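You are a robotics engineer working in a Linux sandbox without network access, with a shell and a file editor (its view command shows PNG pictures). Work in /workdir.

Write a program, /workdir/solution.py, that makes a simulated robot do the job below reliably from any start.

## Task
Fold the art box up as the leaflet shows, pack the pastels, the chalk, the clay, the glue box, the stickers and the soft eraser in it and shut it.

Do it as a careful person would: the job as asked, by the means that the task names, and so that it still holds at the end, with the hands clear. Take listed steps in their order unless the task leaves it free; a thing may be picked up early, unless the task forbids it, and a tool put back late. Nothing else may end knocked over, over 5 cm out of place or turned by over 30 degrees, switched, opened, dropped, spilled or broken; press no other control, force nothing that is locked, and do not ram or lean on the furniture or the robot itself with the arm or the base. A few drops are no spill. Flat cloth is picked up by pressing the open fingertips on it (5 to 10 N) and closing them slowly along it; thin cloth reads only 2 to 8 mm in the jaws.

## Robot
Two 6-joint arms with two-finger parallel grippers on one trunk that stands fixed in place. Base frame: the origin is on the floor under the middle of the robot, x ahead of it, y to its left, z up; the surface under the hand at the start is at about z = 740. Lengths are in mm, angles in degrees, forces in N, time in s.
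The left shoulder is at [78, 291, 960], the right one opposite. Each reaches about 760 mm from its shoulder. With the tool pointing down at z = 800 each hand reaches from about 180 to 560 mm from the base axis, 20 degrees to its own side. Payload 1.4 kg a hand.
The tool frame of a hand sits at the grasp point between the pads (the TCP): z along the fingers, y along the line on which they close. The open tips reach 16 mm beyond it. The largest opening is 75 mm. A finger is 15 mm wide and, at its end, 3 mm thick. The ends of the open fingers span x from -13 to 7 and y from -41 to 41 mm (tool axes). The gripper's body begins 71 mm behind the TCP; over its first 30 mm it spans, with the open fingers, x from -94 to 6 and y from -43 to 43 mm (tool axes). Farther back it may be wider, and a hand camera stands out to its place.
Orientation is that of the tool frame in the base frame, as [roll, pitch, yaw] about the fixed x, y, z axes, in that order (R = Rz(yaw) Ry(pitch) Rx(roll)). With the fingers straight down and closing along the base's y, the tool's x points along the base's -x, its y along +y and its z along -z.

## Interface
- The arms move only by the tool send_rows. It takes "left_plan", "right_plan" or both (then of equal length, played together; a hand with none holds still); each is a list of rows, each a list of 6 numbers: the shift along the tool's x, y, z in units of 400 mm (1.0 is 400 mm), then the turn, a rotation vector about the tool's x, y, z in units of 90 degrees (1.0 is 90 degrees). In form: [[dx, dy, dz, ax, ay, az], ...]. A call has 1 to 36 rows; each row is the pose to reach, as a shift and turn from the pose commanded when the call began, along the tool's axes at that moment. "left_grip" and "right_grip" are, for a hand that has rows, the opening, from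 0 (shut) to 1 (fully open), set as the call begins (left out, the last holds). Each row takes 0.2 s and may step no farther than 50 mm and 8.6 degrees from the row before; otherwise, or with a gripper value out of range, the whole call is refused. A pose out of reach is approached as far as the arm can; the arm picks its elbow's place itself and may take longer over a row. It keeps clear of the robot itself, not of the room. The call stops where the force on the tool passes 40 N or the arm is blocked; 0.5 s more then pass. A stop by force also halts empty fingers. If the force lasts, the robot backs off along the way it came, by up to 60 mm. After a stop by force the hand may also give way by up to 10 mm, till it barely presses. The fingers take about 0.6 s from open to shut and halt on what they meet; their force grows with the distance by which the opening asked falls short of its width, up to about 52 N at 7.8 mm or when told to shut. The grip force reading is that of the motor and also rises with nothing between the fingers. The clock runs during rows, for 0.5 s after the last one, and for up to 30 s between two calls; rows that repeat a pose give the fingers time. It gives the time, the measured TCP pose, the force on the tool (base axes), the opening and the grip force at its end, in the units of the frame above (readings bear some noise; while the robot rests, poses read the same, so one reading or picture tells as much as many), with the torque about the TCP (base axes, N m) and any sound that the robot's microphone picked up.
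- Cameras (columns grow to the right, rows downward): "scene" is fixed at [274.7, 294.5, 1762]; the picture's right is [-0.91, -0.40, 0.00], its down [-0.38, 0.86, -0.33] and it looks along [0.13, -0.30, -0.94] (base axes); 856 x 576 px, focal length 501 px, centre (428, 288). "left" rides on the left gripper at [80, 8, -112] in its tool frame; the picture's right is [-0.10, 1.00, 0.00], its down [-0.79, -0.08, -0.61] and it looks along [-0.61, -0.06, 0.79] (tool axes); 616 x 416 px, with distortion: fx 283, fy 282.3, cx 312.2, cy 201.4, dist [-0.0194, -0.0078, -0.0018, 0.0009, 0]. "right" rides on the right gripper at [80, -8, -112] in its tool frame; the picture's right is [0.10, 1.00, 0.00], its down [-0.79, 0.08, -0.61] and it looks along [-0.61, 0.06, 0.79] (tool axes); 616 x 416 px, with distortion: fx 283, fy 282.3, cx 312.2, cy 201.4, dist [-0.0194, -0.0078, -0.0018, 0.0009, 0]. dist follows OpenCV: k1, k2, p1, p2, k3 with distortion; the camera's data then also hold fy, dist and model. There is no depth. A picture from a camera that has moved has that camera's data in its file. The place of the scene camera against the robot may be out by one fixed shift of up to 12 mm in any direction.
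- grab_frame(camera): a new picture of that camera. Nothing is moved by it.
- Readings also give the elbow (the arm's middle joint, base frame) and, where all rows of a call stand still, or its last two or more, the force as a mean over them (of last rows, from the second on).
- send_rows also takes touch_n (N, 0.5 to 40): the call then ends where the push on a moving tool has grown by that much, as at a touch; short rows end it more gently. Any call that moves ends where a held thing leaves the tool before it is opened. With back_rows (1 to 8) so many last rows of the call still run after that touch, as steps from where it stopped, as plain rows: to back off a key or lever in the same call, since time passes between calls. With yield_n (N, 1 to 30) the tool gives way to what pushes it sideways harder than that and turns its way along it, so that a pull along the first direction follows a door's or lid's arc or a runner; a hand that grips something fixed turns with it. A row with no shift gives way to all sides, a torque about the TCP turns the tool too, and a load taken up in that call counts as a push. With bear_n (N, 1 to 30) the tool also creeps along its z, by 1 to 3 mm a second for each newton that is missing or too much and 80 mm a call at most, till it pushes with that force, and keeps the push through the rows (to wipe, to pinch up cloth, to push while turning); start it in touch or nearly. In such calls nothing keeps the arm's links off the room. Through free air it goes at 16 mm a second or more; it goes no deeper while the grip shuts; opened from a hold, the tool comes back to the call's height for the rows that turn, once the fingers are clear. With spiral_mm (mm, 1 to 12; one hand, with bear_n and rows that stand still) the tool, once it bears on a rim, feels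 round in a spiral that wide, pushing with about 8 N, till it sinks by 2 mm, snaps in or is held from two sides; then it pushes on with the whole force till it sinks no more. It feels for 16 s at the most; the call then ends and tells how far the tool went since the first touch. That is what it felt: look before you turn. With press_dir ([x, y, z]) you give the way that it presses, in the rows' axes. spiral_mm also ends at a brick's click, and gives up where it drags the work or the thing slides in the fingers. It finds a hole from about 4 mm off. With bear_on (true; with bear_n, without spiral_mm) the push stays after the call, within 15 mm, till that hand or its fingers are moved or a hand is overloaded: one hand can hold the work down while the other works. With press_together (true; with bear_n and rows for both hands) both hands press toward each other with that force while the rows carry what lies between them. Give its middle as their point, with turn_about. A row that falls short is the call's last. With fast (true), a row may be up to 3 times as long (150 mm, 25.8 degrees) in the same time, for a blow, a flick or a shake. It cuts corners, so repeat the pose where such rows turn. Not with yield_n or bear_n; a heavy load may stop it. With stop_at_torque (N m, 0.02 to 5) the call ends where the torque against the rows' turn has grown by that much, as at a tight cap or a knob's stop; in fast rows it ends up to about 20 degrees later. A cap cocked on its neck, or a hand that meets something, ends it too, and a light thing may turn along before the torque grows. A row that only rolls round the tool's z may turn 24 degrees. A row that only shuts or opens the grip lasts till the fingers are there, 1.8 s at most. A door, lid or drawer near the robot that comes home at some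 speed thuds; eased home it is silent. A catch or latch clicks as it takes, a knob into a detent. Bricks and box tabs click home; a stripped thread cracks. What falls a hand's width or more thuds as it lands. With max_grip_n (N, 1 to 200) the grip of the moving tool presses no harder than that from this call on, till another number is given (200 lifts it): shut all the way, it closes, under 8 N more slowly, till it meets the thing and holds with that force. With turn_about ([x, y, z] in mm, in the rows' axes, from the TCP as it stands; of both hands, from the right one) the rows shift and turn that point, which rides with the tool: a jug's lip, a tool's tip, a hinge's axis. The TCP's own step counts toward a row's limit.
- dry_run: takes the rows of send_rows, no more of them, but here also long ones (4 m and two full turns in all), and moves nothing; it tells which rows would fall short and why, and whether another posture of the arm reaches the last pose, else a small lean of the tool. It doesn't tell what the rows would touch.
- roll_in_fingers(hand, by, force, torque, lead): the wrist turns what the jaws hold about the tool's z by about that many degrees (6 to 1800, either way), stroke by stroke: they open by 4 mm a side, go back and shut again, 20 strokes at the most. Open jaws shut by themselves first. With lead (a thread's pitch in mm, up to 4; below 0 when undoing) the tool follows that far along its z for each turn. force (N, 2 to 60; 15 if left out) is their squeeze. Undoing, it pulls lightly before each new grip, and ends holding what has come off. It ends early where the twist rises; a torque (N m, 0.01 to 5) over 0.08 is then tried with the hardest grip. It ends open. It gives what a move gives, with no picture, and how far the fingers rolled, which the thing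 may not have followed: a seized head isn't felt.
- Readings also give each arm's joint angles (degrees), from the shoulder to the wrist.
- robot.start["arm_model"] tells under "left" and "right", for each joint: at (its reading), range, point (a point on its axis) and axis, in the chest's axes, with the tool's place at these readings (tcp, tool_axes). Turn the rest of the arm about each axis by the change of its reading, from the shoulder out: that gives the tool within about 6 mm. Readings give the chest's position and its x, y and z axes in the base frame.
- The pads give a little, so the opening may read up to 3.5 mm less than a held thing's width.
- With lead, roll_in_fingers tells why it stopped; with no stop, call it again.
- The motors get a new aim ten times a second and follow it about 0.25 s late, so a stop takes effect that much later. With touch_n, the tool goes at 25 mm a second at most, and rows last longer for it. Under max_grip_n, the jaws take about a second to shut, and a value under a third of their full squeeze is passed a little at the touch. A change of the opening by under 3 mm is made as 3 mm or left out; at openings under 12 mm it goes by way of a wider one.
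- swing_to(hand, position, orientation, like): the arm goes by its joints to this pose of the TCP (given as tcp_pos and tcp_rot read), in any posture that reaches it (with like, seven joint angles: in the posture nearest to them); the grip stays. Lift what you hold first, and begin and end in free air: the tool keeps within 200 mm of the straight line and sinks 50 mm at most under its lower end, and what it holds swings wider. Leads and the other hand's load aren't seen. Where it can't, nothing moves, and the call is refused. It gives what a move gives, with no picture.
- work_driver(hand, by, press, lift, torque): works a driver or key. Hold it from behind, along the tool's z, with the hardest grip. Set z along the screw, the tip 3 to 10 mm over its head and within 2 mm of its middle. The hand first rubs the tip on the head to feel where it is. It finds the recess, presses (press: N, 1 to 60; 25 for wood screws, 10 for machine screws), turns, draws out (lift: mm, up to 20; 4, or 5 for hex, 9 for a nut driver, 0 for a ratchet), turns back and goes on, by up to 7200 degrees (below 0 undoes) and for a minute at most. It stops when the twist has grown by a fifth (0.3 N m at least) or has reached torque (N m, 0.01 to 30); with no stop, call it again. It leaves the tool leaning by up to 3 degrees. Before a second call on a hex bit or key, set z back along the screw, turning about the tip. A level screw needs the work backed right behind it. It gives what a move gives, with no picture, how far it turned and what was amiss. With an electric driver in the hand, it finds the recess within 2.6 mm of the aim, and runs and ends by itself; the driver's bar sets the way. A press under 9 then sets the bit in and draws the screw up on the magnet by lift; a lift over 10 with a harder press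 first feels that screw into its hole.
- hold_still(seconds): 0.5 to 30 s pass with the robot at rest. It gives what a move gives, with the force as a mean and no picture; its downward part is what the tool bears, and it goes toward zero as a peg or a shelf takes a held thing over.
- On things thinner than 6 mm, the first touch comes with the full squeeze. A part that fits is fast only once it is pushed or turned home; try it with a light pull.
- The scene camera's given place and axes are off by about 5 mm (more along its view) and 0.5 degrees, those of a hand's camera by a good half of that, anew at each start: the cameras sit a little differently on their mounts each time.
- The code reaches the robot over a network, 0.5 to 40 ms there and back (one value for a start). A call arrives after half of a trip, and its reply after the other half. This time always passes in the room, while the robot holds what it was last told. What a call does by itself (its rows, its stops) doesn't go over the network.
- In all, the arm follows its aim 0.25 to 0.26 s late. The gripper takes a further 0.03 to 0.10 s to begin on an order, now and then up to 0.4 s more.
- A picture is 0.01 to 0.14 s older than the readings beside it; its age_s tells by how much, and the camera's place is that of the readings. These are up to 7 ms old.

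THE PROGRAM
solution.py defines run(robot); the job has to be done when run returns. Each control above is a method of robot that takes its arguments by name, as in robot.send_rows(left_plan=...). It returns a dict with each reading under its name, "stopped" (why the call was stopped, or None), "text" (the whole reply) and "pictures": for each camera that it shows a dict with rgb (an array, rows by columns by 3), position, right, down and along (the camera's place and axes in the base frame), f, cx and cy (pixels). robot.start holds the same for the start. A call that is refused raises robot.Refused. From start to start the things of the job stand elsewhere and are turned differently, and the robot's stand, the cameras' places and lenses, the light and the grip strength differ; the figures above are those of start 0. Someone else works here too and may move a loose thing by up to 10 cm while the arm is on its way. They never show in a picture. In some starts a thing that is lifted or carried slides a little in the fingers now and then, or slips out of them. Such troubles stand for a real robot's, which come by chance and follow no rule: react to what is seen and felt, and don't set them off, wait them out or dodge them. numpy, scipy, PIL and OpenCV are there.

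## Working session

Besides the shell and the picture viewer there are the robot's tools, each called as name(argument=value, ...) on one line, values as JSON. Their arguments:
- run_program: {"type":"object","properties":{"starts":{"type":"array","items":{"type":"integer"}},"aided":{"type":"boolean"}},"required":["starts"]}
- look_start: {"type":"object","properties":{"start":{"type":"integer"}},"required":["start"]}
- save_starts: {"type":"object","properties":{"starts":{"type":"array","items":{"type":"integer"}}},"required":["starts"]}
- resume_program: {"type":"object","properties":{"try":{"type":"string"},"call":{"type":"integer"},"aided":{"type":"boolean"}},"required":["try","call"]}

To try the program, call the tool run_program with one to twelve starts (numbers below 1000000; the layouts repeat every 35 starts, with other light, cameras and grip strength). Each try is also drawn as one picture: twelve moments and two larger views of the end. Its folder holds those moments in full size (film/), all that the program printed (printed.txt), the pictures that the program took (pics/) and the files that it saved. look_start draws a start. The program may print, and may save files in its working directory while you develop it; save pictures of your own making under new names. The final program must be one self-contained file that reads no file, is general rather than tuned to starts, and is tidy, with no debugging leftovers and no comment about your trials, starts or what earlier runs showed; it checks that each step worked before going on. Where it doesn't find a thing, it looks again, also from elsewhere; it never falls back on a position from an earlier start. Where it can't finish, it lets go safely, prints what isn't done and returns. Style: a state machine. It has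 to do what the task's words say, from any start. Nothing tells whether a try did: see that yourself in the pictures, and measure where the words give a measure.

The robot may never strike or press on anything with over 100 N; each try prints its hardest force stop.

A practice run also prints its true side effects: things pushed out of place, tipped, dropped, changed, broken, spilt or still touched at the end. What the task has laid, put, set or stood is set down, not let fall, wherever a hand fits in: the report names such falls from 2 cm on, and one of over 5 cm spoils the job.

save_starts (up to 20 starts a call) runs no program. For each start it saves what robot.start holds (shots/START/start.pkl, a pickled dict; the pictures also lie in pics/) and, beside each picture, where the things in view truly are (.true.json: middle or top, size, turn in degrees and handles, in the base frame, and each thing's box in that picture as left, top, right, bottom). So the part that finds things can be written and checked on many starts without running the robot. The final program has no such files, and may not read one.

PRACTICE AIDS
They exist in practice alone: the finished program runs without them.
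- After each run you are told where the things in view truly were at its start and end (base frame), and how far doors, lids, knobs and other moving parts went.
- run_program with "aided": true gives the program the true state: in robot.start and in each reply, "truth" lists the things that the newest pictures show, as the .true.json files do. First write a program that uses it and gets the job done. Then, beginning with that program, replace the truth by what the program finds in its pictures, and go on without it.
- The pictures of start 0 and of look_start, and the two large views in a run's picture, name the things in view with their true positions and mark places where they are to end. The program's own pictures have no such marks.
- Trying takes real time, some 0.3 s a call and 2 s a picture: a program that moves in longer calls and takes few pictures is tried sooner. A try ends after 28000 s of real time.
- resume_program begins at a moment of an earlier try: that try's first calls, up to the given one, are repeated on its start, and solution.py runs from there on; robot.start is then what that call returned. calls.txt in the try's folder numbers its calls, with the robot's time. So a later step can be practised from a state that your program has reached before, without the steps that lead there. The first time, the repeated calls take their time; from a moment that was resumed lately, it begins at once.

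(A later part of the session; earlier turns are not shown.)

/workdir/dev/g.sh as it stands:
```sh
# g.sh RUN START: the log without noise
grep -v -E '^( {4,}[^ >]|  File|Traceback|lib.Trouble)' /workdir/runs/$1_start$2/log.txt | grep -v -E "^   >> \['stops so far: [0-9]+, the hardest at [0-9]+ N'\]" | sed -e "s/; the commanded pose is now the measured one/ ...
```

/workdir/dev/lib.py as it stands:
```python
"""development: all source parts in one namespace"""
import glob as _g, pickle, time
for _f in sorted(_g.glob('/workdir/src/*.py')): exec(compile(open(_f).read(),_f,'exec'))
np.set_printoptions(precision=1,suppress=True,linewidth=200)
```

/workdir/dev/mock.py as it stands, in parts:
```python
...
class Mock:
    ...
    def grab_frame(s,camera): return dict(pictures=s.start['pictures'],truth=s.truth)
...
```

```bash
cd /workdir; cat src/d_view.py; ls runs/095_start3018 | head; ls runs/095_start3018/pics | wc -l; cat runs/095_start3018/printed.txt; cat dev/harness2.py
```

```text
# ---------------------------------------------------------------- pictures

# A hue is (log red / green, log blue / green). All but the wood's own are taken relative to the table's wood.
WOOD_HUE, CARD_HUE = np.array([0.21, -0.34]), np.array([-0.2, 0.29])


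def twist(v):
    """The motion of a small shift and a turn in degrees."""
    return pose(v[:3], rotv(np.radians(v[3:])))


def untwist(T):
    return np.r_[T[:3, 3], np.degrees(logr(T[:3, :3]))]


def sample(image, pixels):
    """An image's values at a grid of places between its pixels."""
    return cv2.remap(image, pixels.astype(np.float32), None, cv2.INTER_LINEAR, borderMode=cv2.BORDER_CONSTANT)


def reflected(picture):
    """A picture and its camera's data as they would be in the mirrored room."""
    flip, rgb = np.array([1, -1, 1]), picture['rgb'][:, ::-1]
    return {**picture, 'rgb': rgb, 'cx': rgb.shape[1] - 1 - picture['cx'], 'position': picture['position'] * flip,
            'along': picture['along'] * flip, 'right': -picture['right'] * flip,
            'dist': picture.get('dist', np.zeros(5)) * [1, 1, 1, -1, 1]}


class Camera:
    """A camera, what its given place is off by, and the hue that wood has in its pictures."""

    def __init__(self, name, arm=None):
        self.name, self.arm, self.mount, self.wood = name, arm, np.zeros(6), None
        self.seat = self.latest = None  # its pose in the tool frame, and its latest view
        self.wobble = np.repeat([1.5, 0.35] if arm else [0.7, 0.05], 3)  # how far off a single picture may be


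class View:
    """A picture, the pose that it was taken from, and which of its pixels are not hidden by the robot."""

    def __init__(self, camera, picture, balls):
        self.camera, self.q = camera, camera.arm and camera.arm.q
        self.given = pose(picture['position'], aim(picture['along'], picture['right']))
        self.focal = np.array([picture['f'], picture.get('fy', picture['f'])])
        self.centre, self.distortion = np.array([picture['cx'], picture['cy']]), picture.get('dist', np.zeros(5))
        self.pose = self.expected()
        if camera.arm:
            camera.seat = inv(camera.arm.kin.forward(self.q)) @ self.pose
        camera.latest = self
        rgb = np.ascontiguousarray(picture['rgb'], np.float32)
        self.blue = cv2.GaussianBlur(rgb[..., 2], (0, 0), 0.7)
        red, light, blue = cv2.split(np.log(cv2.GaussianBlur(rgb, (0, 0), 1) + 4))
        hue = cv2.merge([red - light, blue - light])
        self.free = self.clear_of(*balls, light)
        if camera.wood is None:
            camera.wood = self.wood_hue(hue)
        self.hue = (hue - camera.wood).astype(np.float16)
        self.card, wood = self.like(CARD_HUE, 0.3), self.like((0, 0), 0.15)
        light -= np.median(np.r_[light[::4, ::4][wood[::4, ::4] > 0.9], 4.8])
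        self.blank = (self.card * np.clip(light / 0.15 + 1, 0, 1) - wood).astype(np.float16)  # 1 on lit card, -1 on wood

    def expected(self, mount=None, kin=None):
        """The camera's pose by the calibration."""
        arm, T = self.camera.arm, self.given @ twist(self.camera.mount if mount is None else mount)
        return T if arm is None else (kin or arm.kin).forward(self.q) @ inv(arm.plain.forward(self.q)) @ T

    def wood_hue(self, hue):
        """The hue, near the usual one, that much of the table ahead has, with the card's hue beside it."""
        pixels = self.project(np.stack(np.meshgrid(range(350, 700, 8), range(-400, 400, 8), [TABLE]), -1)[:, :, 0])
        hues = sample(hue, pixels)[sample(self.free, pixels) > 0.9]

        def near(middle, radius):
            return hues[np.linalg.norm(hues - middle, axis=1) < radius]

        wood = max(WOOD_HUE + list(itertools.product(np.arange(-0.2, 0.21, 0.02), repeat=2)),
                   key=lambda wood: len(near(wood, 0.04)) ** 0.5 + 0.7 * len(near(wood + CARD_HUE, 0.05)) ** 0.5)
        return np.median(np.vstack([near(wood, 0.06), wood]), 0)

    def like(self, hue, reach):
        """For each pixel 1 if it has this hue, falling to 0 at reach from it."""
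        return np.clip(1.5 - 1.5 * cv2.magnitude(*cv2.split(self.hue - np.float32(hue))) / reach, 0, 1)

    def project(self, points):
        """The pixels of points; far outside the picture for what is behind the camera."""
        x, y, z = np.moveaxis(app(inv(self.pose), points), -1, 0)
        x, y = np.where(z > 20, x / np.maximum(z, 20), 9), y / np.maximum(z, 20)
        k1, k2, p1, p2, k3 = self.distortion
        r = np.minimum(x * x + y * y, 3)
        gain = 1 + r * (k1 + r * (k2 + r * k3))
        bent = x * gain + 2 * p1 * x * y + p2 * (r + 2 * x * x), y * gain + p1 * (r + 2 * y * y) + 2 * p2 * x * y
        return np.stack(bent, -1) * self.focal + self.centre

    def meets(self, block):
        """1 for the pixels whose rays meet a block."""
        height, width = self.blue.shape
        flat = (np.stack(np.meshgrid(np.arange(1.5, width, 4), np.arange(1.5, height, 4)), -1) - self.centre) / self.focal
        r, T = (flat ** 2).sum(-1), inv(block.pose) @ self.pose
        rays = np.dstack([flat, 1 + r * (self.distortion[0] + r * self.distortion[1])]) @ T[:3, :3].T
        ends = np.array([(side * np.asarray(block.size) / 2 - T[:3, 3]) / rays for side in (-1, 1)])
        return cv2.resize(np.float32(ends.max(0).min(-1) > np.maximum(ends.min(0).max(-1), 0)), (width, height))

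    def only(self, pixels):
        """The same view with only these pixels, less those that the trunk hides."""
        view = copy.copy(self)
        view.free = self.free * (pixels - self.meets(Block(TRUNK.pose, np.add(TRUNK.size, 8))) > 0.5)
        return view

    def clear_of(self, centres, radii, light):
        """1 for the pixels that show neither these balls, nor the dark parts next to them, nor the trunk."""
        hidden = np.zeros(self.blue.shape, np.uint8)
        hulls = self.project(centres[:, None] + np.where(radii > 30, 1.3 * radii, radii)[:, None, None] * SPHERE)
        for hull in hulls[app(inv(self.pose), centres)[:, 2] - radii > 20]:
            cv2.fillConvexPoly(hidden, cv2.convexHull(hull.astype(np.int32)), 1)
        if self.camera.arm:
            dark = light < np.median(light[hidden > 0]) + 0.45
            hidden |= cv2.morphologyEx(cv2.dilate(hidden, np.ones((61, 61))) & dark, cv2.MORPH_OPEN, np.ones((5, 5)))
        slab = self.project(TRUNK.corners())
        if np.abs(slab).max() < 2000:
            cv2.fillConvexPoly(hidden, cv2.convexHull(slab.astype(np.int32)), 1)
        hidden = cv2.morphologyEx(hidden, cv2.MORPH_CLOSE, np.ones((13, 13)))
        return cv2.erode(1 - hidden, np.ones((7, 7)), borderValue=0).astype(np.float32)

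    def steps_across(self, pixels, normals, radius, outline=False):
        """How strong an edge of card there is at each whole pixel within radius along each normal.

        With outline, only edges count that have something else than card beyond them.
        """
        line = pixels[:, None] + np.arange(-radius - 4, radius + 5)[:, None] * normals[:, None]
        along = normals[:, None, ::-1] * [1.5, -1.5]
        blue = (sample(self.blue, line - along) + sample(self.blue, line) + sample(self.blue, line + along)) / 3
        card, free = sample(self.card, line), sample(self.free, line)
        drop = (blue[:, 2:-4] - blue[:, 4:-2]) / (np.maximum(blue[:, :-6], blue[:, 6:]) + 10)
        if outline:
            drop = np.maximum(drop, 0) * np.clip(1.3 - card[:, 6:], 0, 1)
        return np.maximum(drop, -0.7 * drop) * card[:, :-6] * free[:, :-6] * free[:, 6:]


SPHERE = unit([p for p in itertools.product((-1, 0, 1), repeat=3) if any(p)])
calls.txt
film
film.png
pics
printed.txt
solution.py
468
The box is folded up, packed and shut.
"""development only: truth-based look, checkpoints, snapshots"""
from lib import *
import re,glob,os,json,traceback
CAL25={'left':[0.24,0.26,0.29,-0.64,1.06,-2.56],'right':[0.29,-0.18,0.8,-1.46,0.75,2.89]}
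LOG=[None]
def log(*a):
    if LOG[0] is None: LOG[0]=open('log.txt','w')
    print(*a,file=LOG[0],flush=True)
NAME={'art box':'floor','art box left side':'near','art box right side':'far','art box left front ear':'near_front_ear','art box right front ear':'far_front_ear',
'art box left back ear':'near_back_ear','art box right back ear':'far_back_ear','art box front wall':'front','art box wall top':'top','art box inner wall':'inner','art box back wall':'back',
'art box lid':'lid','art box lid flap':'flap','art box left lid wing':'near_wing','art box right lid wing':'far_wing'}
SHORT={n:''.join(w[0] for w in n.split('_')) if '_' in n else n for n in PANELS}
class Count:
    def __init__(s,r,n): s.r=r; s.n=n; s.last=n; s.start=r.start; s.Refused=r.Refused
    def __getattr__(s,k):
        f=getattr(s.r,k)
        def g(**a):
            o=f(**a); s.n+=1
            if k!='grab_frame': s.last=s.n
            return o
        return g
def floor_from(T,prev):
    b=T.get('art box')
    if not b: return prev
    B=on_table(*b['centre'][:2],b['yaw']); P=[((0,0),b['centre'][:2])]
    if b['tilt']>2: return None
    for n,t in T.items():
        k=NAME.get(n)
        if k in('near','far','front','back'): P.append((PANELS[k].hinge,t['pivot'][:2]))
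        if k=='lid' and 'art box back wall' in T: P.append(((0,86.6+53.1*cos(T['art box back wall']['now'])),t['pivot'][:2]))
        if k=='flap' and 'art box back wall' in T and 'art box lid' in T:
            a=T['art box back wall']['now']; P.append(((0,86.6+53.1*cos(a)+163.1*cos(a+T['art box lid']['now'])),t['pivot'][:2]))
    if len(P)<3: return B
    a=np.array([complex(*p[0]) for p in P]); c=np.array([complex(*p[1]) for p in P]); z=np.sum((c-c.mean())*np.conj(a-a.mean())); z/=abs(z); o=c.mean()-z*a.mean()
    return on_table(o.real,o.imag,np.degrees(np.angle(z)))
def mirror_truth(T,m):
    if m==1 or not T: return T or []
    out=[]
    for t in T:
        t=dict(t); t['name']=t['name'].replace('left','@').replace('right','left').replace('@','right')
        for k in ('centre','pivot'):
            if k in t: t[k]=[t[k][0],-t[k][1],t[k][2]]
        if 'yaw' in t: t['yaw']=wrap(180-t['yaw'])
        out.append(t)
    return out
class Dev:
    log=staticmethod(log); mock=False
    def note(s,r):
        super().note(r); s.t=r['time_s']
        extra=[l for l in r.get('text','').split('\n') if l and not re.match(r'(left|right)_[a-z_ ]+: |chest|time_s|head pan|stops so far|(left|right) joints allow',l)]
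        if extra: log('   >>',extra)
        return r
    def go(s,paths,openings=(),**k):
        for a,p in paths.items():
            m=s.margin(a,[x.pose for x in steps(p)],dict(openings).get(a,a.opening),skip=PANELS).min()
            if m<3-6*(a.load is not None): log('  CLOSE',a.side,round(m),app(inv(s.box.floor)@steps(p)[-1].pose,TIP))
        return super().go(paths,openings,**k)
    def play(s,commands,*a,**k):
        super().play(commands,*a,**k)
        for arm in commands:
            g=gap(arm.command,arm.reported)
            if not s.mock and g[0]>15 and not s.touching(arm): log('  OFF',arm.side,g,'call',s.robot.n,arm.q,arm.plain.inverse(arm.command)[0])
    def touching(s,arm): return gap(arm.goal,arm.pose)[0]<12
    def route(s,a,*k):
        r=super().route(a,*k)
        if r[1]<0: log('  route',a.side,round(r[1]))
        if a.load is not None:
            P=a.kin.forward(r[0])[:,:3,3]; d=s.table.depth(P); log('CARRY depth',round(d[0]),round(d.min()),round(d[-1]),'top',round(P[:,2].max()-TABLE))
        return r
    def snap(s,tag,views=None,note=''):
        if s.mock: return
        views=views or [s.see(c) for c in (s.scene,s.left.camera,s.right.camera)]
        seen={t['name']:t for v in views for t in v.raw['truth']}; ims=[]
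        for v in views:
            im=np.ascontiguousarray(v.raw['pic']['rgb'][:,:,::-1]); px=visible_edges(s.box,v).pixels if note else np.zeros((0,2))
            if not v.camera.arm:
                p=app(s.box.floor,[0,50,30]); u=v.project(p); k=v.focal[0]/np.linalg.norm(p-v.pose[:3,3])*1.0
                im=cv2.warpAffine(im,np.array([[1/k,0,308-u[0]/k],[0,1/k,208-u[1]/k]]),(616,416),flags=cv2.INTER_CUBIC); px=(px-u)/k+[308,208]
            for p in px: cv2.circle(im,tuple((p*16).astype(int)),14,(0,0,255),-1,cv2.LINE_AA,4)
            ims.append(im)
        im=np.hstack(ims); cv2.putText(im,f'{s.n} {tag}',(5,25),0,.8,(0,0,255),2); cv2.imwrite(f'snap_{s.n:02d}.png',im)
        ang={NAME[n]:t['now'] for n,t in seen.items() if 'now' in t and n in NAME}; b=seen.get('art box'); Bt=floor_from(seen,None)
        if note: pickle.dump(dict(raw=[v.raw for v in views],before=s.before,box=s.box,cal={c.name:(c.mount,c.wood,c.arm and c.arm.kin.errors) for c in (s.scene,s.left.camera,s.right.camera)}),open(f'snap_{s.n:02d}.pkl','wb'))
        e='' if Bt is None else untwist(inv(s.shift@Bt)@s.box.floor)[[0,1,5]]
        log('SNAP',s.n,tag,note,s.box.floor[:2,3].round(),round(yaw_of(s.box.floor)),'err',e,'tilt',b and b['tilt'],' '.join(f"{SHORT[n]}={v:.0f}"+(f"/{ang[n]:.0f}" if n in ang and abs(ang[n]-v)>2.5 else '' if n in ang else '?') for n,v in s.box.angles.items() if n in tag.split() or abs(ang.get(n,v)-v)>2.5)); s.n+=1
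    def look(s,*a,**k):
        if s.mock: return
        s.before=(s.box,a,k); super().look(*a,**k); s.snap(' '.join(k) or 'look',s.views,f'{borne_out(s.box,s.views):.2f}')
    def inspect(s,arm,*a,**k):
        if s.mock: return s.face_panels(arm,k)
        return super().inspect(arm,*a,**k)
    def hover(s,arm,T,o):
        if s.mock: s.see=lambda c:None
        return super().hover(arm,T,o)
    def notice_moves(s,views): return False if s.mock else super().notice_moves(views)
    def find_again(s,name,views=(),looks=0):
        if s.mock: return looks and s.face_thing(min((s.left,s.right),key=lambda a:gap(a.pose,s.blocks[name].pose)[0]),name)
        super().find_again(name,views,looks)
    def found(s,name,views,b):
        t={t['name']:t for v in views for t in v.raw['truth']}.get(name)
        pickle.dump(dict(raw=[v.raw for v in views],poses=[v.pose for v in views],wood=[v.camera.wood for v in views],name=name,box=s.box,blocks=s.things(name),before=s.blocks.get(name),shift=s.shift),open(f'thing_{s.robot.n:03d}.pkl','wb'))
        if t and b: log('  found',name,b.pose[:3,3],'err',b.pose[:3,3]-app(s.shift,t['centre']),round(wrap(yaw_of(b.pose)-t['yaw'],90 if name=='stickers' else 180)),b.size,'tilt',t.get('tilt'),'views',len(views))
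    def rep(s,tag,a,off=TIP):
        T=a.pose; B=s.box.floor; log(f'  {tag}: {a.side[0]} tip',app(inv(B)@T,off),'err',B[:3,:3].T@(app(T,off)-app(a.goal,off)),np.degrees(B[:3,:3].T@logr(T[:3,:3]@a.goal[:3,:3].T)),'F',B[:3,:3].T@a.force,'w',a.opening)
    def see(s,cam):
        balls=[a.kin.balls(a.q,a.opening) for a in (s.left,s.right)]; balls=[np.concatenate(p) for p in zip(*balls)]
        g=s.robot.grab_frame(camera=cam.name); p=g['pictures'][cam.name]; p=p if s.mirror==1 else reflected(p); v=View(cam,p,balls)
        v.raw=dict(cam=cam.arm.side if cam.arm else 'scene',pic=p,balls=balls,q=v.q,truth=mirror_truth(g.get('truth'),s.mirror),mirror=s.mirror,arms={a.side:(a.q,a.reported,a.command,a.opening) for a in (s.left,s.right)}); return v
    def recover(s):
        if s.mock: raise RuntimeError('recover')
        return super().recover()
    def record(s,views): pickle.dump([v.raw for v in views],open('views.pkl','wb'))
    def survey(s):
        r=super().survey()
        if r!='survey':
            import shots; n=int(os.getcwd().split('start')[-1]); T={t['name']:t for t in mirror_truth(list(shots.truth(n%35).values()),s.mirror)}; b=T['art box']; s.shift=s.box.floor@inv(floor_from(T,None))
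            log('blank',s.box.floor[:2,3],round(yaw_of(s.box.floor),1),'err',s.box.floor[:2,3]-b['centre'][:2],round(wrap(yaw_of(s.box.floor)-b['yaw']),1),'offsets',s.left.kin.errors,s.right.kin.errors)
            log('things',[(k[:4],(*(s.blocks[k].pose[:2,3]-T[k]['centre'][:2]).round().astype(int).tolist(),round(wrap(yaw_of(s.blocks[k].pose)-T[k]['yaw'],90 if k=='stickers' else 180)),s.blocks[k].size[2]) if k in s.blocks and k in T else k in s.blocks) for k in THINGS])
            log('table',s.table.pose[:2,3],round(yaw_of(s.table.pose),1),s.table.walls)
        return r
class DevJob(Dev,Job): pass
View.__getstate__=lambda v:{k:x for k,x in v.__dict__.items() if k not in('blue','hue','card','blank','raw')}
def launch(robot,stop=None,cls=DevJob):
    t=robot.start.get('time_s',0); ck=None; mock=type(robot).__name__=='Mock'
    if t>0:
        best=min(glob.glob('/workdir/runs/*/k2_*.pkl'),key=lambda f:(round(abs(float(f.split('_')[-1][:-4])-t),1),-os.path.getmtime(f)))
        ck=pickle.load(open(best,'rb')); log('resume',best,t)
    if ck is None:
        j=cls(Count(robot,0)); state=getattr(j,'first','survey')
    else:
        j=cls.__new__(cls); j.__dict__.update(visits=Counter(),working='survey',draws=Counter()); j.__dict__.update(ck['d']); j.robot=Count(robot,ck['n']); state=ck['state']
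        if j.table is not None and j.table.clearance.shape!=GRID.shape[:2]: j.table.clearance=np.pad(j.table.clearance,((GRID.shape[0]-len(j.table.clearance),0),(0,0)),'edge')
    j.n=0; j.mock=mock; robot_job[0]=j
    def shout(*a):
        import sys
        e=sys.exc_info()[1]; log('PRINT',*a)
        if e is not None and not isinstance(e,Trouble) and type(e).__name__!='Refused':
            if mock: raise e
            log('PRINT CRASH',traceback.format_exc())
    import lib; lib.print=shout
    try:
        while state and state!=stop:
            t0=time.process_time()
            state=j.step(state) if state in STATES else getattr(j,state)()
            if not mock: pickle.dump(dict(d={k:v for k,v in j.__dict__.items() if k not in('robot','views','see')},n=j.robot.last,state=state),open(f'k2_{state}_{j.t:.2f}.pkl','wb'))
            log(f'== {state} at call {j.robot.last}, {j.t:.0f} s, cpu {time.process_time()-t0:.1f}')
            if j.visits['recover']>MAXREC: break
    except Exception:
        log(''.join(traceback.format_exc().splitlines(True)[3:]))
        if mock: raise
MAXREC=5
robot_job=[None]
def _copy(v):
    o=View.__new__(View); o.__dict__.update(v.__dict__); return o
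View.__copy__=_copy
```

```bash
cd /workdir; cat dev/mont.py; ls runs/095_start3018/pics | grep png | sed -n '95,240p' | tr '\n' ' '; sed -n 325,362p runs/095_start3018/calls.txt | cut -c1-200
```

```text
import sys,glob,cv2,numpy as np
d=sys.argv[1]; ims=[]
for n in sys.argv[2:]:
    f=glob.glob(f'{d}/pics/{int(n):03d}_*.png')[0]; im=cv2.imread(f)
    if 'scene' in f: im=im[100:500,150:742]
    im=cv2.resize(im,(520,351),interpolation=cv2.INTER_AREA); cv2.putText(im,f.split('/')[-1],(4,20),0,0.7,(0,0,255),2); ims.append(im)
while len(ims)%3: ims.append(ims[0]*0)
cv2.imwrite('/tmp/m.png',np.vstack([np.hstack(ims[i:i+3]) for i in range(0,len(ims),3)]))
288_right.png 289_left.png 320_scene.png 321_right.png 322_left.png 325_scene.png 326_right.png 327_left.png 334_scene.png 335_right.png 336_left.png 339_scene.png 340_right.png 341_left.png 343_scene.png 344_right.png 345_left.png 355_scene.png 356_right.png 357_left.png 360_scene.png 361_right.png 362_left.png 372_scene.png 373_right.png 374_left.png 377_scene.png 378_right.png 379_left.png 390_scene.png 391_right.png 392_left.png 395_scene.png 396_right.png 397_left.png 407_scene.png 408_right.png 409_left.png 412_scene.png 413_right.png 414_left.png 425_scene.png 426_right.png 427_left.png 430_scene.png 431_right.png 432_left.png 442_scene.png 443_right.png 444_left.png 448_scene.png 449_right.png 450_left.png 453_scene.png 454_right.png 455_left.png 458_left.png 459_scene.png 472_left.png 473_scene.png 474_scene.png 475_right.png 476_left.png 479_right.png 480_scene.png 492_right.png 493_scene.png 494_scene.png 495_right.png 496_left.png 498_right.png 499_scene.png 510_right.png 511_scene.png 512_scene.png 513_right.png 514_left.png 516_right.png 517_scene.png 525_right.png 526_scene.png 528_right.png 529_scene.png 531_right.png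 532_scene.png 543_right.png 544_scene.png 545_scene.png 546_right.png 547_left.png 554_scene.png 555_right.png 556_left.png 559_scene.png 560_right.png 561_left.png 564_left.png 565_scene.png 578_left.png 579_scene.png 580_scene.png 581_right.png 582_left.png 585_right.png 586_scene.png 597_right.png 598_scene.png 600_right.png 601_scene.png 603_right.png 604_scene.png 611_right.png 612_scene.png 624_right.png 625_scene.png 626_scene.png 627_right.png 628_left.png 631_left.png 632_scene.png 643_left.png 644_scene.png 645_scene.png 646_right.png 647_left.png 658_scene.png 659_right.png 660_left.png 663_scene.png 664_right.png 665_left.png 671_scene.png 672_right.png 673_left.png 675_scene.png 676_right.png 677_left.png 679_scene.png 680_right.png 681_left.png 325 581.9 s grab_frame
326 581.9 s grab_frame
327 582.0 s grab_frame
328 591.5 s send_rows
329 593.0 s send_rows
330 593.0 s grab_frame
331 593.1 s grab_frame
332 593.2 s grab_frame
333 596.0 s send_rows
334 597.1 s send_rows
335 598.4 s send_rows
336 604.0 s send_rows
337 605.7 s send_rows
338 607.1 s send_rows
339 608.2 s send_rows
340 609.1 s send_rows
341 610.6 s send_rows
342 610.6 s grab_frame
343 610.7 s grab_frame
344 610.7 s grab_frame
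345 628.4 s send_rows
346 630.5 s send_rows
347 630.6 s grab_frame
348 630.6 s grab_frame
349 630.7 s grab_frame
350 635.1 s send_rows
351 636.2 s send_rows
352 637.6 s send_rows
353 645.4 s send_rows
354 649.7 s send_rows
355 652.4 s send_rows
356 653.8 s send_rows
357 654.9 s send_rows
358 655.8 s send_rows
359 657.1 s send_rows
360 657.1 s grab_frame
361 657.2 s grab_frame
362 657.2 s grab_frame
```

```bash
cd /workdir; sh dev/g.sh 096 3018 220 | tail -80
```

```text
plan 4 (array([403., -57.]), -24)
  OFF left [59.4 11.3] call 278 [ 27.9  49.6  87.7  35.3  53.2 -81.5] [ 26.6  54.1  88.8  26.7  62.9 -85.4]
  OFF left [102.4  15.4] call 279 [ 28.   48.8  90.1  33.5  53.2 -81. ] [ 28.2  56.2  94.4  34.4  63.3 -83.2]
SNAP 23 look 0.81 [390. -56.] -24 err [-0.5  0.1  0.2] tilt 0 
plan 4 (array([404., -56.]), -24)
  OFF left [66.3 13.6] call 283 [ 27.4  52.3  83.   40.1  52.2 -81.6] [ 25.8  56.7  83.9  29.5  62.7 -86.4]
  OFF left [99.  14.7] call 284 [ 27.4  51.2  86.   37.8  51.8 -81.6] [ 27.4  58.8  89.6  37.1  63.2 -84.2]
SNAP 24 look 0.82 [390. -57.] -24 err [-0.3  0.2  0. ] tilt 0 
plan 2 (array([390., -69.]), -24)
  OFF left [46.4  5.6] call 288 [ 29.   51.8  83.1  39.7  54.  -80.2] [ 31.   57.1  84.4  31.   56.  -82.6]
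  OFF left [97.3 12.4] call 289 [ 28.7  51.9  83.8  39.7  54.5 -80. ] [ 28.7  59.8  88.   37.4  63.3 -82.7]
SNAP 25 look 0.81 [390. -59.] -24 err [-0.5 -0.3 -0. ] tilt 0 
PRINT front_ears: the left hand cannot reach its work
== recover at call 289, 555 s, cpu 3.7
SNAP 26 far_front_ear near_front_ear 0.87 [390. -59.] -24 err [-1.  -0.3 -0.4] tilt 0 ffe=86 nfe=53/50
SNAP 27 far_front_ear near_front_ear 0.85 [390. -59.] -24 err [-0.2 -0.3  0.1] tilt 0 ffe=86 nfe=53/50
  evidence [[34.0, 35.0], [28.0, 35.0]]
== front_ears at call 301, 570 s, cpu 1.1
plan -1 (array([397., -59.]), -24)
  OFF left [52.7  8.3] call 308 [ 29.1  46.3  93.4  28.6  55.6 -80.3] [ 28.1  50.8  95.1  22.8  63.3 -83.7]
SNAP 28 look 0.78 [390. -59.] -24 err [-1.1 -0.6  0.1] tilt 0 
plan -2 (array([397., -59.]), -24)
  OFF left [54.5  9.5] call 313 [ 28.7  47.6  91.1  31.1  54.6 -80.5] [ 27.7  52.   92.9  24.1  63.2 -84.2]
  OFF left [107.7  16.6] call 314 [ 29.1  46.6  93.9  29.   54.6 -80.2] [ 29.3  54.1  98.3  32.   63.4 -82. ]
SNAP 29 look 0.81 [390. -59.] -24 err [-1.1 -0.6  0.2] tilt 0 
plan -1 (array([397., -59.]), -24)
  OFF left [56.7 10.5] call 318 [ 28.4  48.9  88.7  33.6  53.9 -80.7] [ 27.2  53.2  90.6  25.5  63.1 -84.7]
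  OFF left [105.4  16.1] call 319 [ 28.7  47.8  91.7  31.2  53.8 -80.5] [ 28.8  55.3  96.1  33.3  63.4 -82.5]
SNAP 30 look 0.81 [390. -59.] -24 err [-1.  -0.3  0. ] tilt 0 
plan 0 (array([390., -71.]), -24)
  OFF left [48.2  3.8] call 323 [ 30.1  48.5  89.1  32.8  55.2 -79.2] [ 32.5  53.7  90.9  26.8  56.4 -80.8]
  OFF left [103.7  14.9] call 324 [ 29.8  48.2  90.5  32.   55.8 -79.1] [ 30.2  56.3  94.5  33.5  63.5 -80.9]
SNAP 31 look 0.81 [390. -62.] -24 err [-1.1 -0.6 -0. ] tilt 0 
PRINT front_ears: the left hand cannot reach its work
== recover at call 324, 625 s, cpu 4.5
SNAP 32 far_front_ear near_front_ear 0.87 [391. -62.] -24 err [-0.2 -0.4 -0.3] tilt 0 ffe=86 nfe=53/50
SNAP 33 far_front_ear near_front_ear 0.85 [391. -62.] -24 err [-0.  -0.5 -0. ] tilt 0 ffe=86 nfe=53/50
  evidence [[34.0, 35.0], [28.0, 35.0]]
== front_ears at call 336, 641 s, cpu 1.0
plan 0 (array([398., -62.]), -24)
  OFF left [52.6  8.9] call 343 [ 29.   46.4  93.4  28.   54.9 -79.9] [ 28.5  51.1  94.6  22.8  63.5 -83.1]
SNAP 34 look 0.81 [390. -62.] -24 err [-1.3 -0.4 -0. ] tilt 0 
plan -1 (array([390., -74.]), -24)
  OFF left [52.2  4.2] call 348 [ 31.5  46.4  92.8  27.6  56.7 -78.1] [ 33.7  51.7  94.7  24.   56.7 -79.2]
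  OFF left [111.4  16.8] call 349 [ 31.1  46.5  93.5  27.6  56.8 -78.1] [ 31.5  54.3  98.3  31.   63.7 -79.3]
SNAP 35 look 0.81 [389. -70.] -24 err [-1.3 -0.4  0.1] tilt 0 
plan -2 (array([396., -70.]), -24)
  OFF left [54.7  9.3] call 353 [ 30.1  48.6  89.2  31.3  55.3 -78.6] [ 29.3  53.3  90.7  24.4  63.7 -82.1]
  OFF left [108.8  16.5] call 354 [ 30.5  47.7  91.7  29.4  55.3 -78.1] [ 31.   55.5  96.1  32.3  63.7 -79.8]
SNAP 36 look 0.81 [390. -71.] -24 err [-1.1 -0.6 -0. ] tilt 0 
plan -1 (array([404., -59.]), -24)
  OFF left [77.7 12.7] call 358 [ 28.5  49.7  87.8  33.   53.  -80.3] [ 26.   54.4  89.7  30.2  65.2 -84.6]
  OFF left [107.6  16.9] call 359 [ 28.8  49.5  89.   32.5  52.4 -80.3] [ 28.7  56.9  93.2  34.6  63.4 -82.4]
SNAP 37 look 0.81 [393. -67.] -24 err [-1.   0.2  0.1] tilt 0 
PRINT front_ears: the left hand cannot reach its work
== recover at call 359, 695 s, cpu 4.4
SNAP 38 far_front_ear near_front_ear 0.87 [393. -68.] -24 err [-0.5 -0.1 -0.2] tilt 0 ffe=85 nfe=50
SNAP 39 far_front_ear near_front_ear 0.85 [393. -68.] -24 err [-0.3  0.1  0.1] tilt 0 ffe=84 nfe=50
  evidence [[62.0, 70.0], [28.0, 35.0]]
== front_ears at call 371, 710 s, cpu 1.1
plan 2 (array([400., -68.]), -24)
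SNAP 40 look 0.78 [392. -67.] -24 err [-1.3  0.2 -0. ] tilt 0 
plan 1 (array([399., -67.]), -24)
  OFF left [55.6  9.2] call 383 [ 29.5  48.5  89.3  30.9  55.  -79.4] [ 28.5  53.   91.1  24.5  63.5 -83. ]
  OFF left [111.   17.2] call 384 [ 29.8  47.6  91.9  29.   54.8 -78.9] [ 30.1  55.2  96.6  32.3  63.6 -80.7]
SNAP 41 look 0.80 [393. -68.] -24 err [-1.2 -0.2  0. ] tilt 0 
plan 1 (array([400., -68.]), -24)
  OFF left [57.7 10.2] call 388 [ 29.1  49.5  87.7  32.6  54.1 -79.7] [ 28.1  54.2  88.8  25.9  63.4 -83.5]
  OFF left [108.8  16.7] call 389 [ 29.3  48.8  89.7  31.2  53.9 -79.4] [ 29.7  56.4  94.3  33.7  63.5 -81.2]
SNAP 42 look 0.81 [393. -68.] -24 err [-1.1 -0.  -0. ] tilt 0 
plan 2 (array([393., -80.]), -24)
  OFF left [50.   3.6] call 393 [ 31.   49.4  87.3  32.4  55.6 -78.2] [ 33.3  54.8  88.9  27.2  56.6 -79.7]
  OFF left [108.5  15.4] call 394 [ 30.8  49.4  88.2  32.1  56.2 -77.7] [ 31.   57.4  92.6  34.   63.7 -79.7]
SNAP 43 look 0.80 [393. -73.] -24 err [-0.9 -0.4  0.1] tilt 0 
PRINT front_ears: the left hand cannot reach its work
== recover at call 394, 765 s, cpu 4.2
SNAP 44 far_front_ear near_front_ear 0.87 [393. -72.] -24 err [-0.7 -0.1 -0.1] tilt 0 ffe=85 nfe=53/49
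SNAP 45 far_front_ear near_front_ear 0.85 [394. -73.] -24 err [-0.1 -0.1  0.1] tilt 0 ffe=85 nfe=53/49
  evidence [[63.0, 70.0], [28.0, 35.0]]
== front_ears at call 406, 780 s, cpu 1.1
```

```bash
cd /workdir; python3 dev/mont.py runs/095_start3018 343 344 345 355 356 357 360 361 362 372 373 374
```

```text
(no output)
```

View /tmp/m.png

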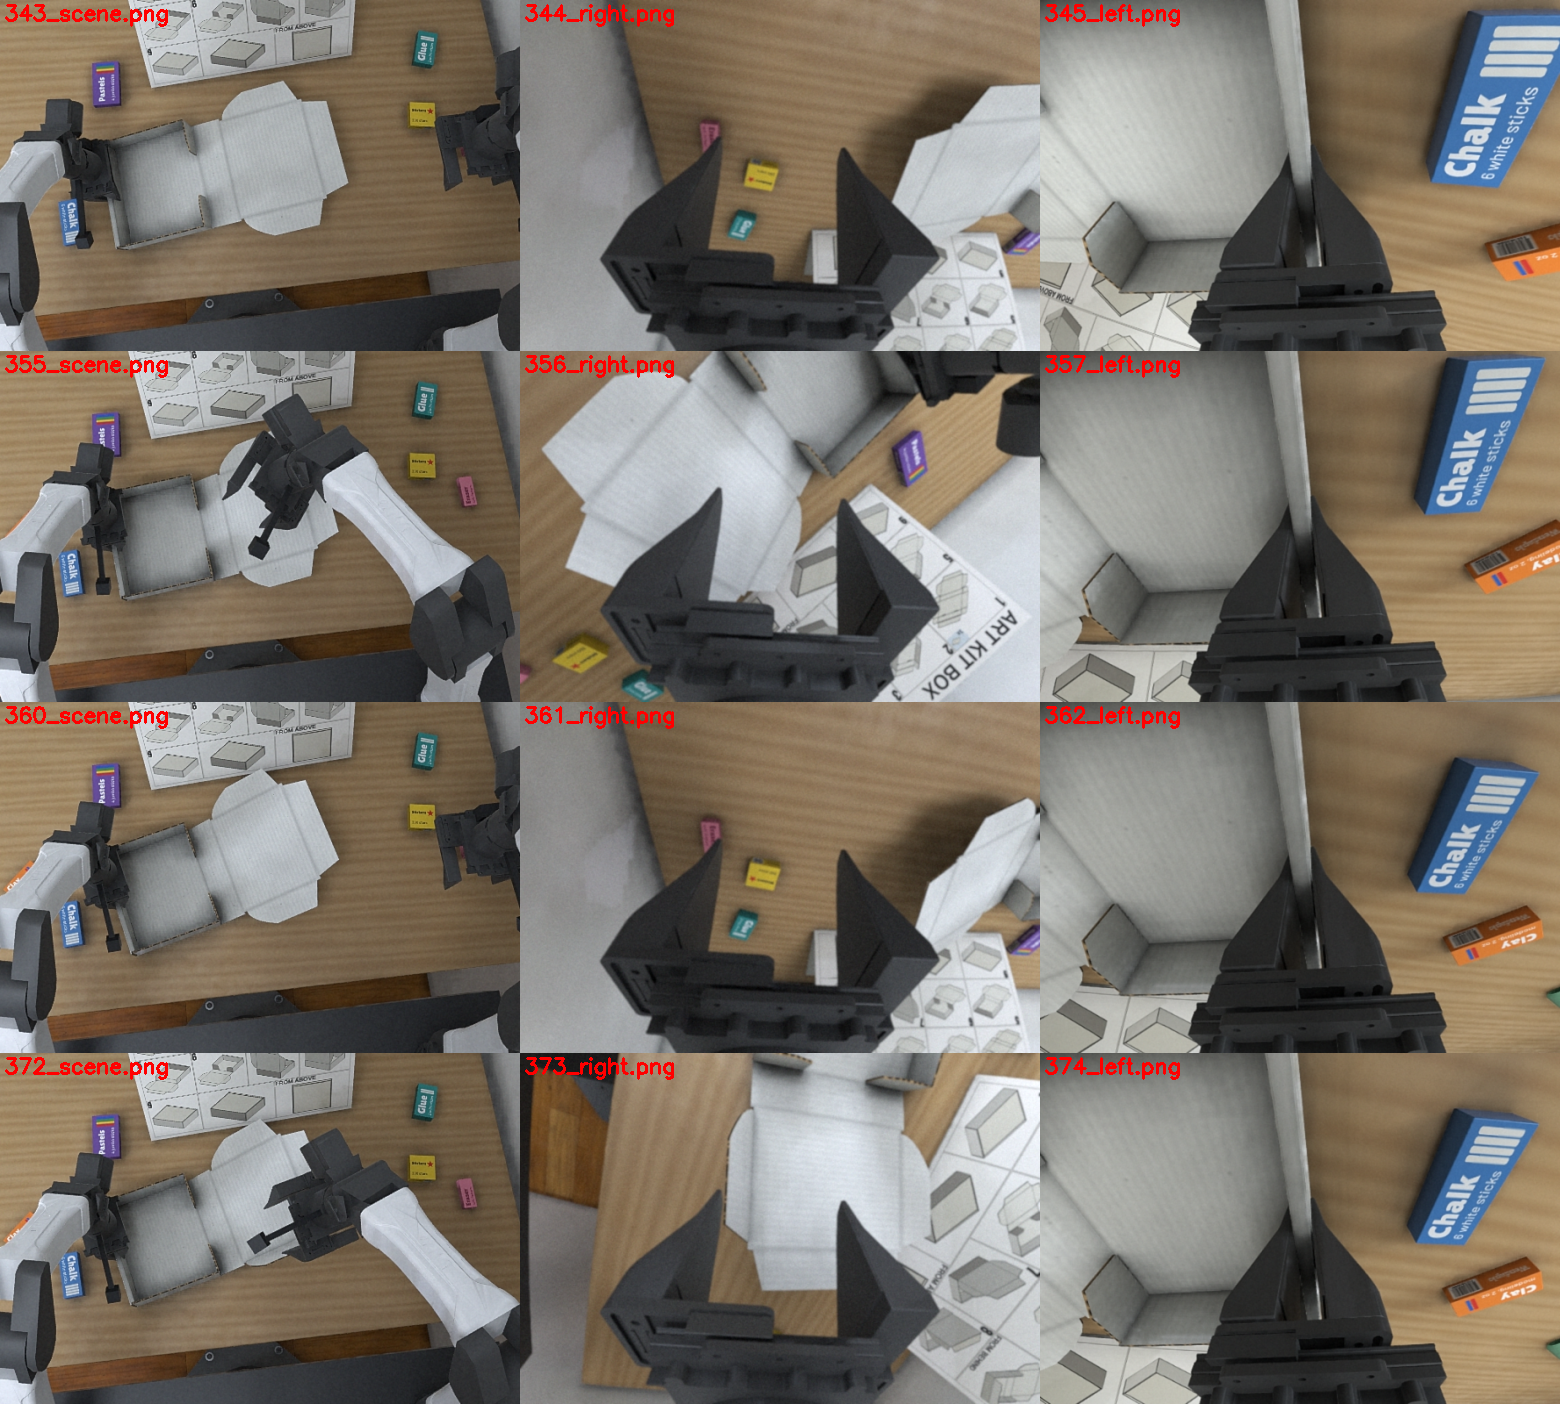

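```bash
cd /workdir; cat > solution.py <<'E'
def run(robot):
    s=robot.start
    print(s.get('text','')[:1500])
    for cam in ('scene','left','right'):
        g=robot.grab_frame(camera=cam)
    T={}
    for t in g.get('truth',[]): T[t['name']]=t
    g=robot.grab_frame(camera='scene')
    for t in g.get('truth',[]): T[t['name']]=t
    print({k[8:]:(t.get('now'),) if 'now' in t else (t['centre'],t['yaw'],t['tilt']) for k,t in T.items() if k.startswith('art box')})
E
```

```text
(no output)
```

resume_program(try="095_start3018", call=336, aided=true)

```text
start 3018: the program crashed; ended at 604 s after 4 calls; force stops 0; side effects: art box front is still touched; art box inner is still touched; art box right dust is still touched; picture: runs/097_start3018/film.png
truly, at the start (base frame, mm): art box middle [410.0, -90.0, 741.0], turned 152.0 degrees; pastels middle [650.0, 228.0, 748.0], turned -2.0 degrees; art box inside top [409.0, -92.0, 743.0], turned 152.0 degrees; chalk middle [373.0, 310.0, 750.0], turned -175.0 degrees; clay middle [471.0, 400.0, 749.0], turned -46.0 degrees; glue box middle [653.0, -434.0, 750.0], turned -18.0 degrees; stickers middle [511.0, -399.0, 750.0], turned -99.0 degrees; soft eraser middle [573.0, -313.0, 748.0], turned -29.0 degrees; art box lid flap middle [258.0, -377.0, 741.0], turned to 0.0 degrees (shut 90.0, open 0.0); art box lid middle [306.0, -286.0, 741.0], turned to 0.0 degrees (shut 90.0, open 0.0); art box left lid wing middle [408.0, -344.0, 741.0], turned to 0.0 degrees (shut 90.0, open 0.0); art box right lid wing middle [201.0, -234.0, 741.0], turned to 0.0 degrees (shut 90.0, open 0.0); art box back wall middle [357.0, -190.0, 741.0], turned to -0.0 degrees (shut 90.0, open 0.0); art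 box left back ear middle [470.0, -250.0, 741.0], turned to 0.0 degrees (shut 90.0, open 0.0); art box right back ear middle [244.0, -130.0, 741.0], turned to 0.0 degrees (shut 90.0, open 0.0)
truly, at the end (base frame, mm): art box middle [421.0, 132.0, 741.0], turned -166.0 degrees; pastels middle [650.0, 228.0, 748.0], turned -2.0 degrees; art box inside top [421.0, 130.0, 743.0], turned -166.0 degrees; chalk middle [373.0, 310.0, 750.0], turned -175.0 degrees; clay middle [471.0, 400.0, 749.0], turned -46.0 degrees; glue box middle [653.0, -434.0, 750.0], turned -18.0 degrees; soft eraser middle [449.0, -481.0, 748.0], turned 0.0 degrees; art box front wall middle [400.0, 216.0, 768.0], turned to 89.6 degrees (shut 90.0, open 0.0); art box inner wall middle [401.0, 209.0, 768.0], turned to 86.9 degrees (shut 90.0, open 0.0); art box wall top middle [400.0, 212.0, 794.0], turned to 93.7 degrees (shut 90.0, open 0.0); art box right lid wing middle [382.0, -87.0, 818.0], turned to 108.8 degrees (shut 90.0, open 0.0); art box lid flap middle [493.0, -162.0, 843.0], turned to 0.6 degrees (shut 90.0, open 0.0); art box lid middle [470.0, -71.0, 799.0], turned to -1.0 degrees (shut 90.0, open 0.0); art box right side middle [322.0, 107.0, 768.0], turned to 90.2 degrees (shut 90.0, open 0.0); art box left side middle [519.0, 156.0, 768.0], turned to 89.7 degrees (shut 90.0, open 0.0); art box right back ear middle [370.0, 34.0, 768.0], turned to 90.2 degrees (shut 90.0, open 0.0)
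truly, parts that move: art box lid flap turns from 90 (shut) to 0 (open) degrees: 0 at the start, -0.2 to 0.7 on the way, 0.6 at the end; art box lid turns from 90 (shut) to 0 (open) degrees: 0 at the start, -1 to 0 on the way, -1 at the end; art box left lid wing turns from 90 (shut) to 0 (open) degrees: 0 at the start, 0 to 1.4 on the way, 1.4 at the end; art box right lid wing turns from 90 (shut) to 0 (open) degrees: 0 at the start, 0 to 108.8 on the way, 108.8 at the end; art box back wall turns from 90 (shut) to 0 (open) degrees: -0 at the start, -0.4 to 2.9 on the way, 0 at the end; art box left back ear turns from 90 (shut) to 0 (open) degrees: 0 at the start, -76.1 to 172 on the way, 90.4 at the end; art box right back ear turns from 90 (shut) to 0 (open) degrees: 0 at the start, -78.7 to 172 on the way, 90.2 at the end; art box right front ear turns from 90 (shut) to 0 (open) degrees: -0 at the start, -78.8 to 144.8 on the way, 89.6 at the end
time_s: 604.0
left_tcp_pos: [397.9, 218.3, 778.2]
left_tcp_rot: [174.3, -3.2, -166.1]
left_wrist_force: [0.8, -0.4, 2.0]
left_wrist_torque: [0.01, -0.01, 0.04]
left_grip_width: 8.5
left_grasp_force: 59.1
left_joint angles: [12.1, 42.7, 0.0, 94.5, 48.2, 93.7, 26.1]
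left_elbow: [255.2, 258.0, 1154.1]
right_tcp_pos: [400.1, -128.2, 863.9]
right_tcp_rot: [-157.3, -32.0, 82.5]
right_wrist_force: [-0.6, -0.8, 0.6]
right_wrist_torque: [0.02, -0.13, -0.03]
right_grip_width: 2.0
right_grasp_force: 59.2
right_joint angles: [6.7, 40.5, 0.0, 91.5, 65.9, 55.3, 92.0]
right_elbow: [250.1, -278.1, 1161.0]
left joints allow a turn about the tool's z of: [150.0, -90.0]
right joints allow a turn about the tool's z of: [20.0, -220.0]
chest position: [0.0, 0.0, 960.2]
chest axes: [[1.0, 0.0, 0.0], [0.0, 1.0, 0.0], [0.0, 0.0, 1.0]]
Traceback (most recent call last):
  File "solution.py", line 10, in run
    print({k[8:]:(t.get('now'),) if 'now' in t else (t['centre'],t['yaw'],t['tilt']) for k,t in T.items() if k.startswith('art box')})
                                                     ~^^^^^^^^^^
KeyError: 'centre'
```

```bash
cd /workdir; sed -n 268,330p runs/095_start3018/calls.txt | awk '{printf "%s %s %s | ", $1,$2,substr($4,1,4)}'; ls runs/095_start3018/pics | grep png | sort -n | sed -n '80,112p' | tr '\n' ' '; python3 dev/mont.py runs/095_start3018 320 321 322 325 326 327 334 335 336 339 340 341
```

```text
268 490.9 send | 269 492.7 send | 270 494.8 send | 271 496.3 send | 272 497.9 send | 273 499.2 send | 274 502.1 send | 275 503.5 send | 276 504.8 send | 277 507.8 send | 278 509.1 send | 279 510.0 send | 280 511.2 send | 281 512.6 send | 282 514.1 send | 283 516.2 send | 284 518.7 send | 285 520.1 send | 286 524.2 send | 287 525.5 send | 288 527.5 send | 289 529.0 send | 290 529.0 grab | 291 529.0 grab | 292 529.1 grab | 293 534.5 send | 294 537.4 send | 295 537.4 grab | 296 537.5 grab | 297 537.6 grab | 298 540.9 send | 299 542.2 send | 300 546.3 send | 301 547.7 send | 302 549.6 send | 303 551.3 send | 304 551.3 grab | 305 551.4 grab |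 306 551.5 grab | 307 555.2 send | 308 557.7 send | 309 557.7 grab | 310 557.8 grab | 311 557.9 grab | 312 559.7 send | 313 559.8 grab | 314 559.8 grab | 315 559.9 grab | 316 564.0 send | 317 565.1 send | 318 566.4 send | 319 570.8 send | 320 574.5 send | 321 575.9 send | 322 576.8 send | 323 577.7 send | 324 581.8 send | 325 581.9 grab | 326 581.9 grab | 327 582.0 grab | 328 591.5 send | 329 593.0 send | 330 593.0 grab | 249_right.png 250_left.png 253_scene.png 254_right.png 255_left.png 258_scene.png 259_right.png 260_left.png 263_scene.png 264_right.png 265_left.png 277_scene.png 278_right.png 279_left.png 287_scene.png 288_right.png 289_left.png 320_scene.png 321_right.png 322_left.png 325_scene.png 326_right.png 327_left.png 334_scene.png 335_right.png 336_left.png 339_scene.png 340_right.png 341_left.png 343_scene.png 344_right.png 345_left.png 355_scene.png 
```

View /tmp/m.png

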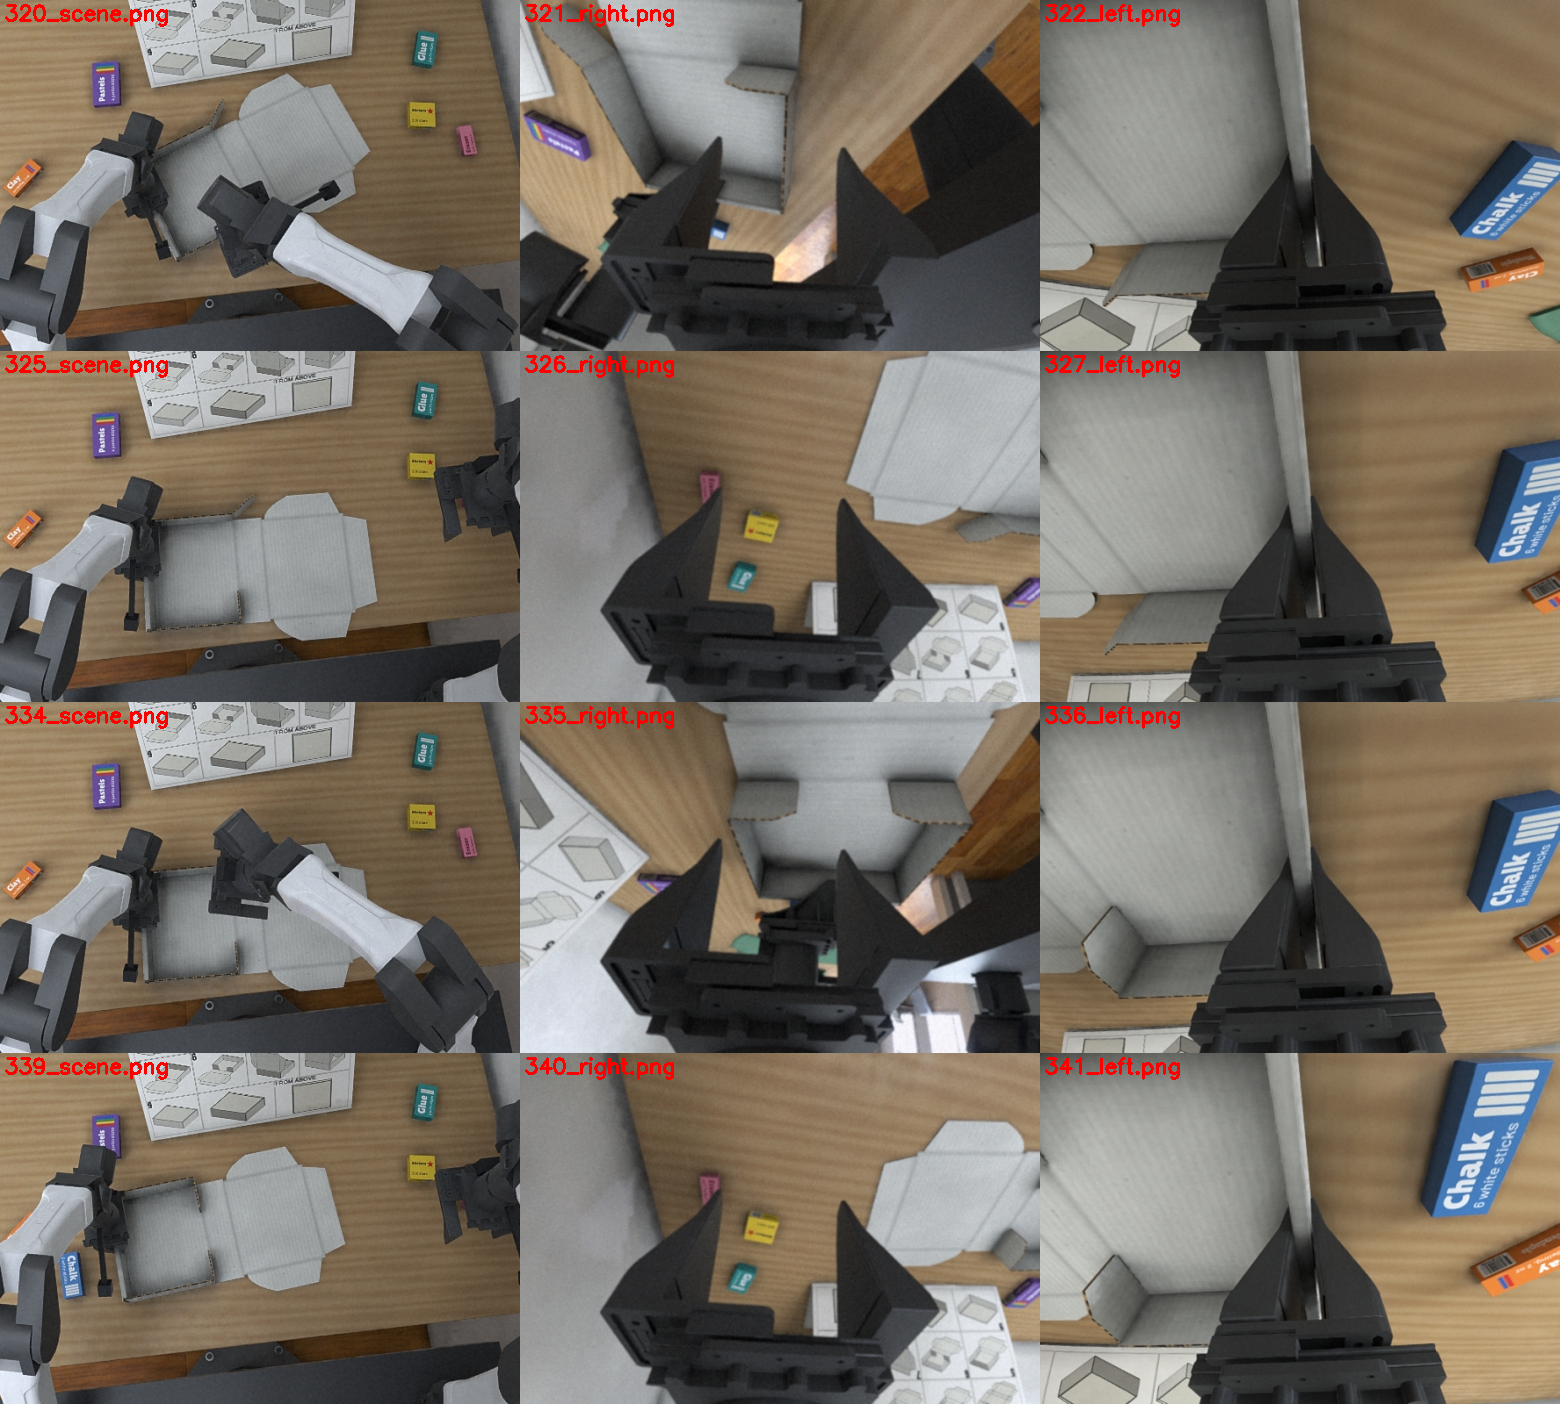

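```bash
cd /workdir; cat > solution.py <<'E'
def run(robot):
    s=robot.start
    print('\n'.join(l for l in s.get('text','').split('\n') if 'tcp' in l or 'grip' in l or 'force' in l or 'stop' in l))
    for cam in ('scene','left','right'):
        g=robot.grab_frame(camera=cam)
E
```

```text
(no output)
```

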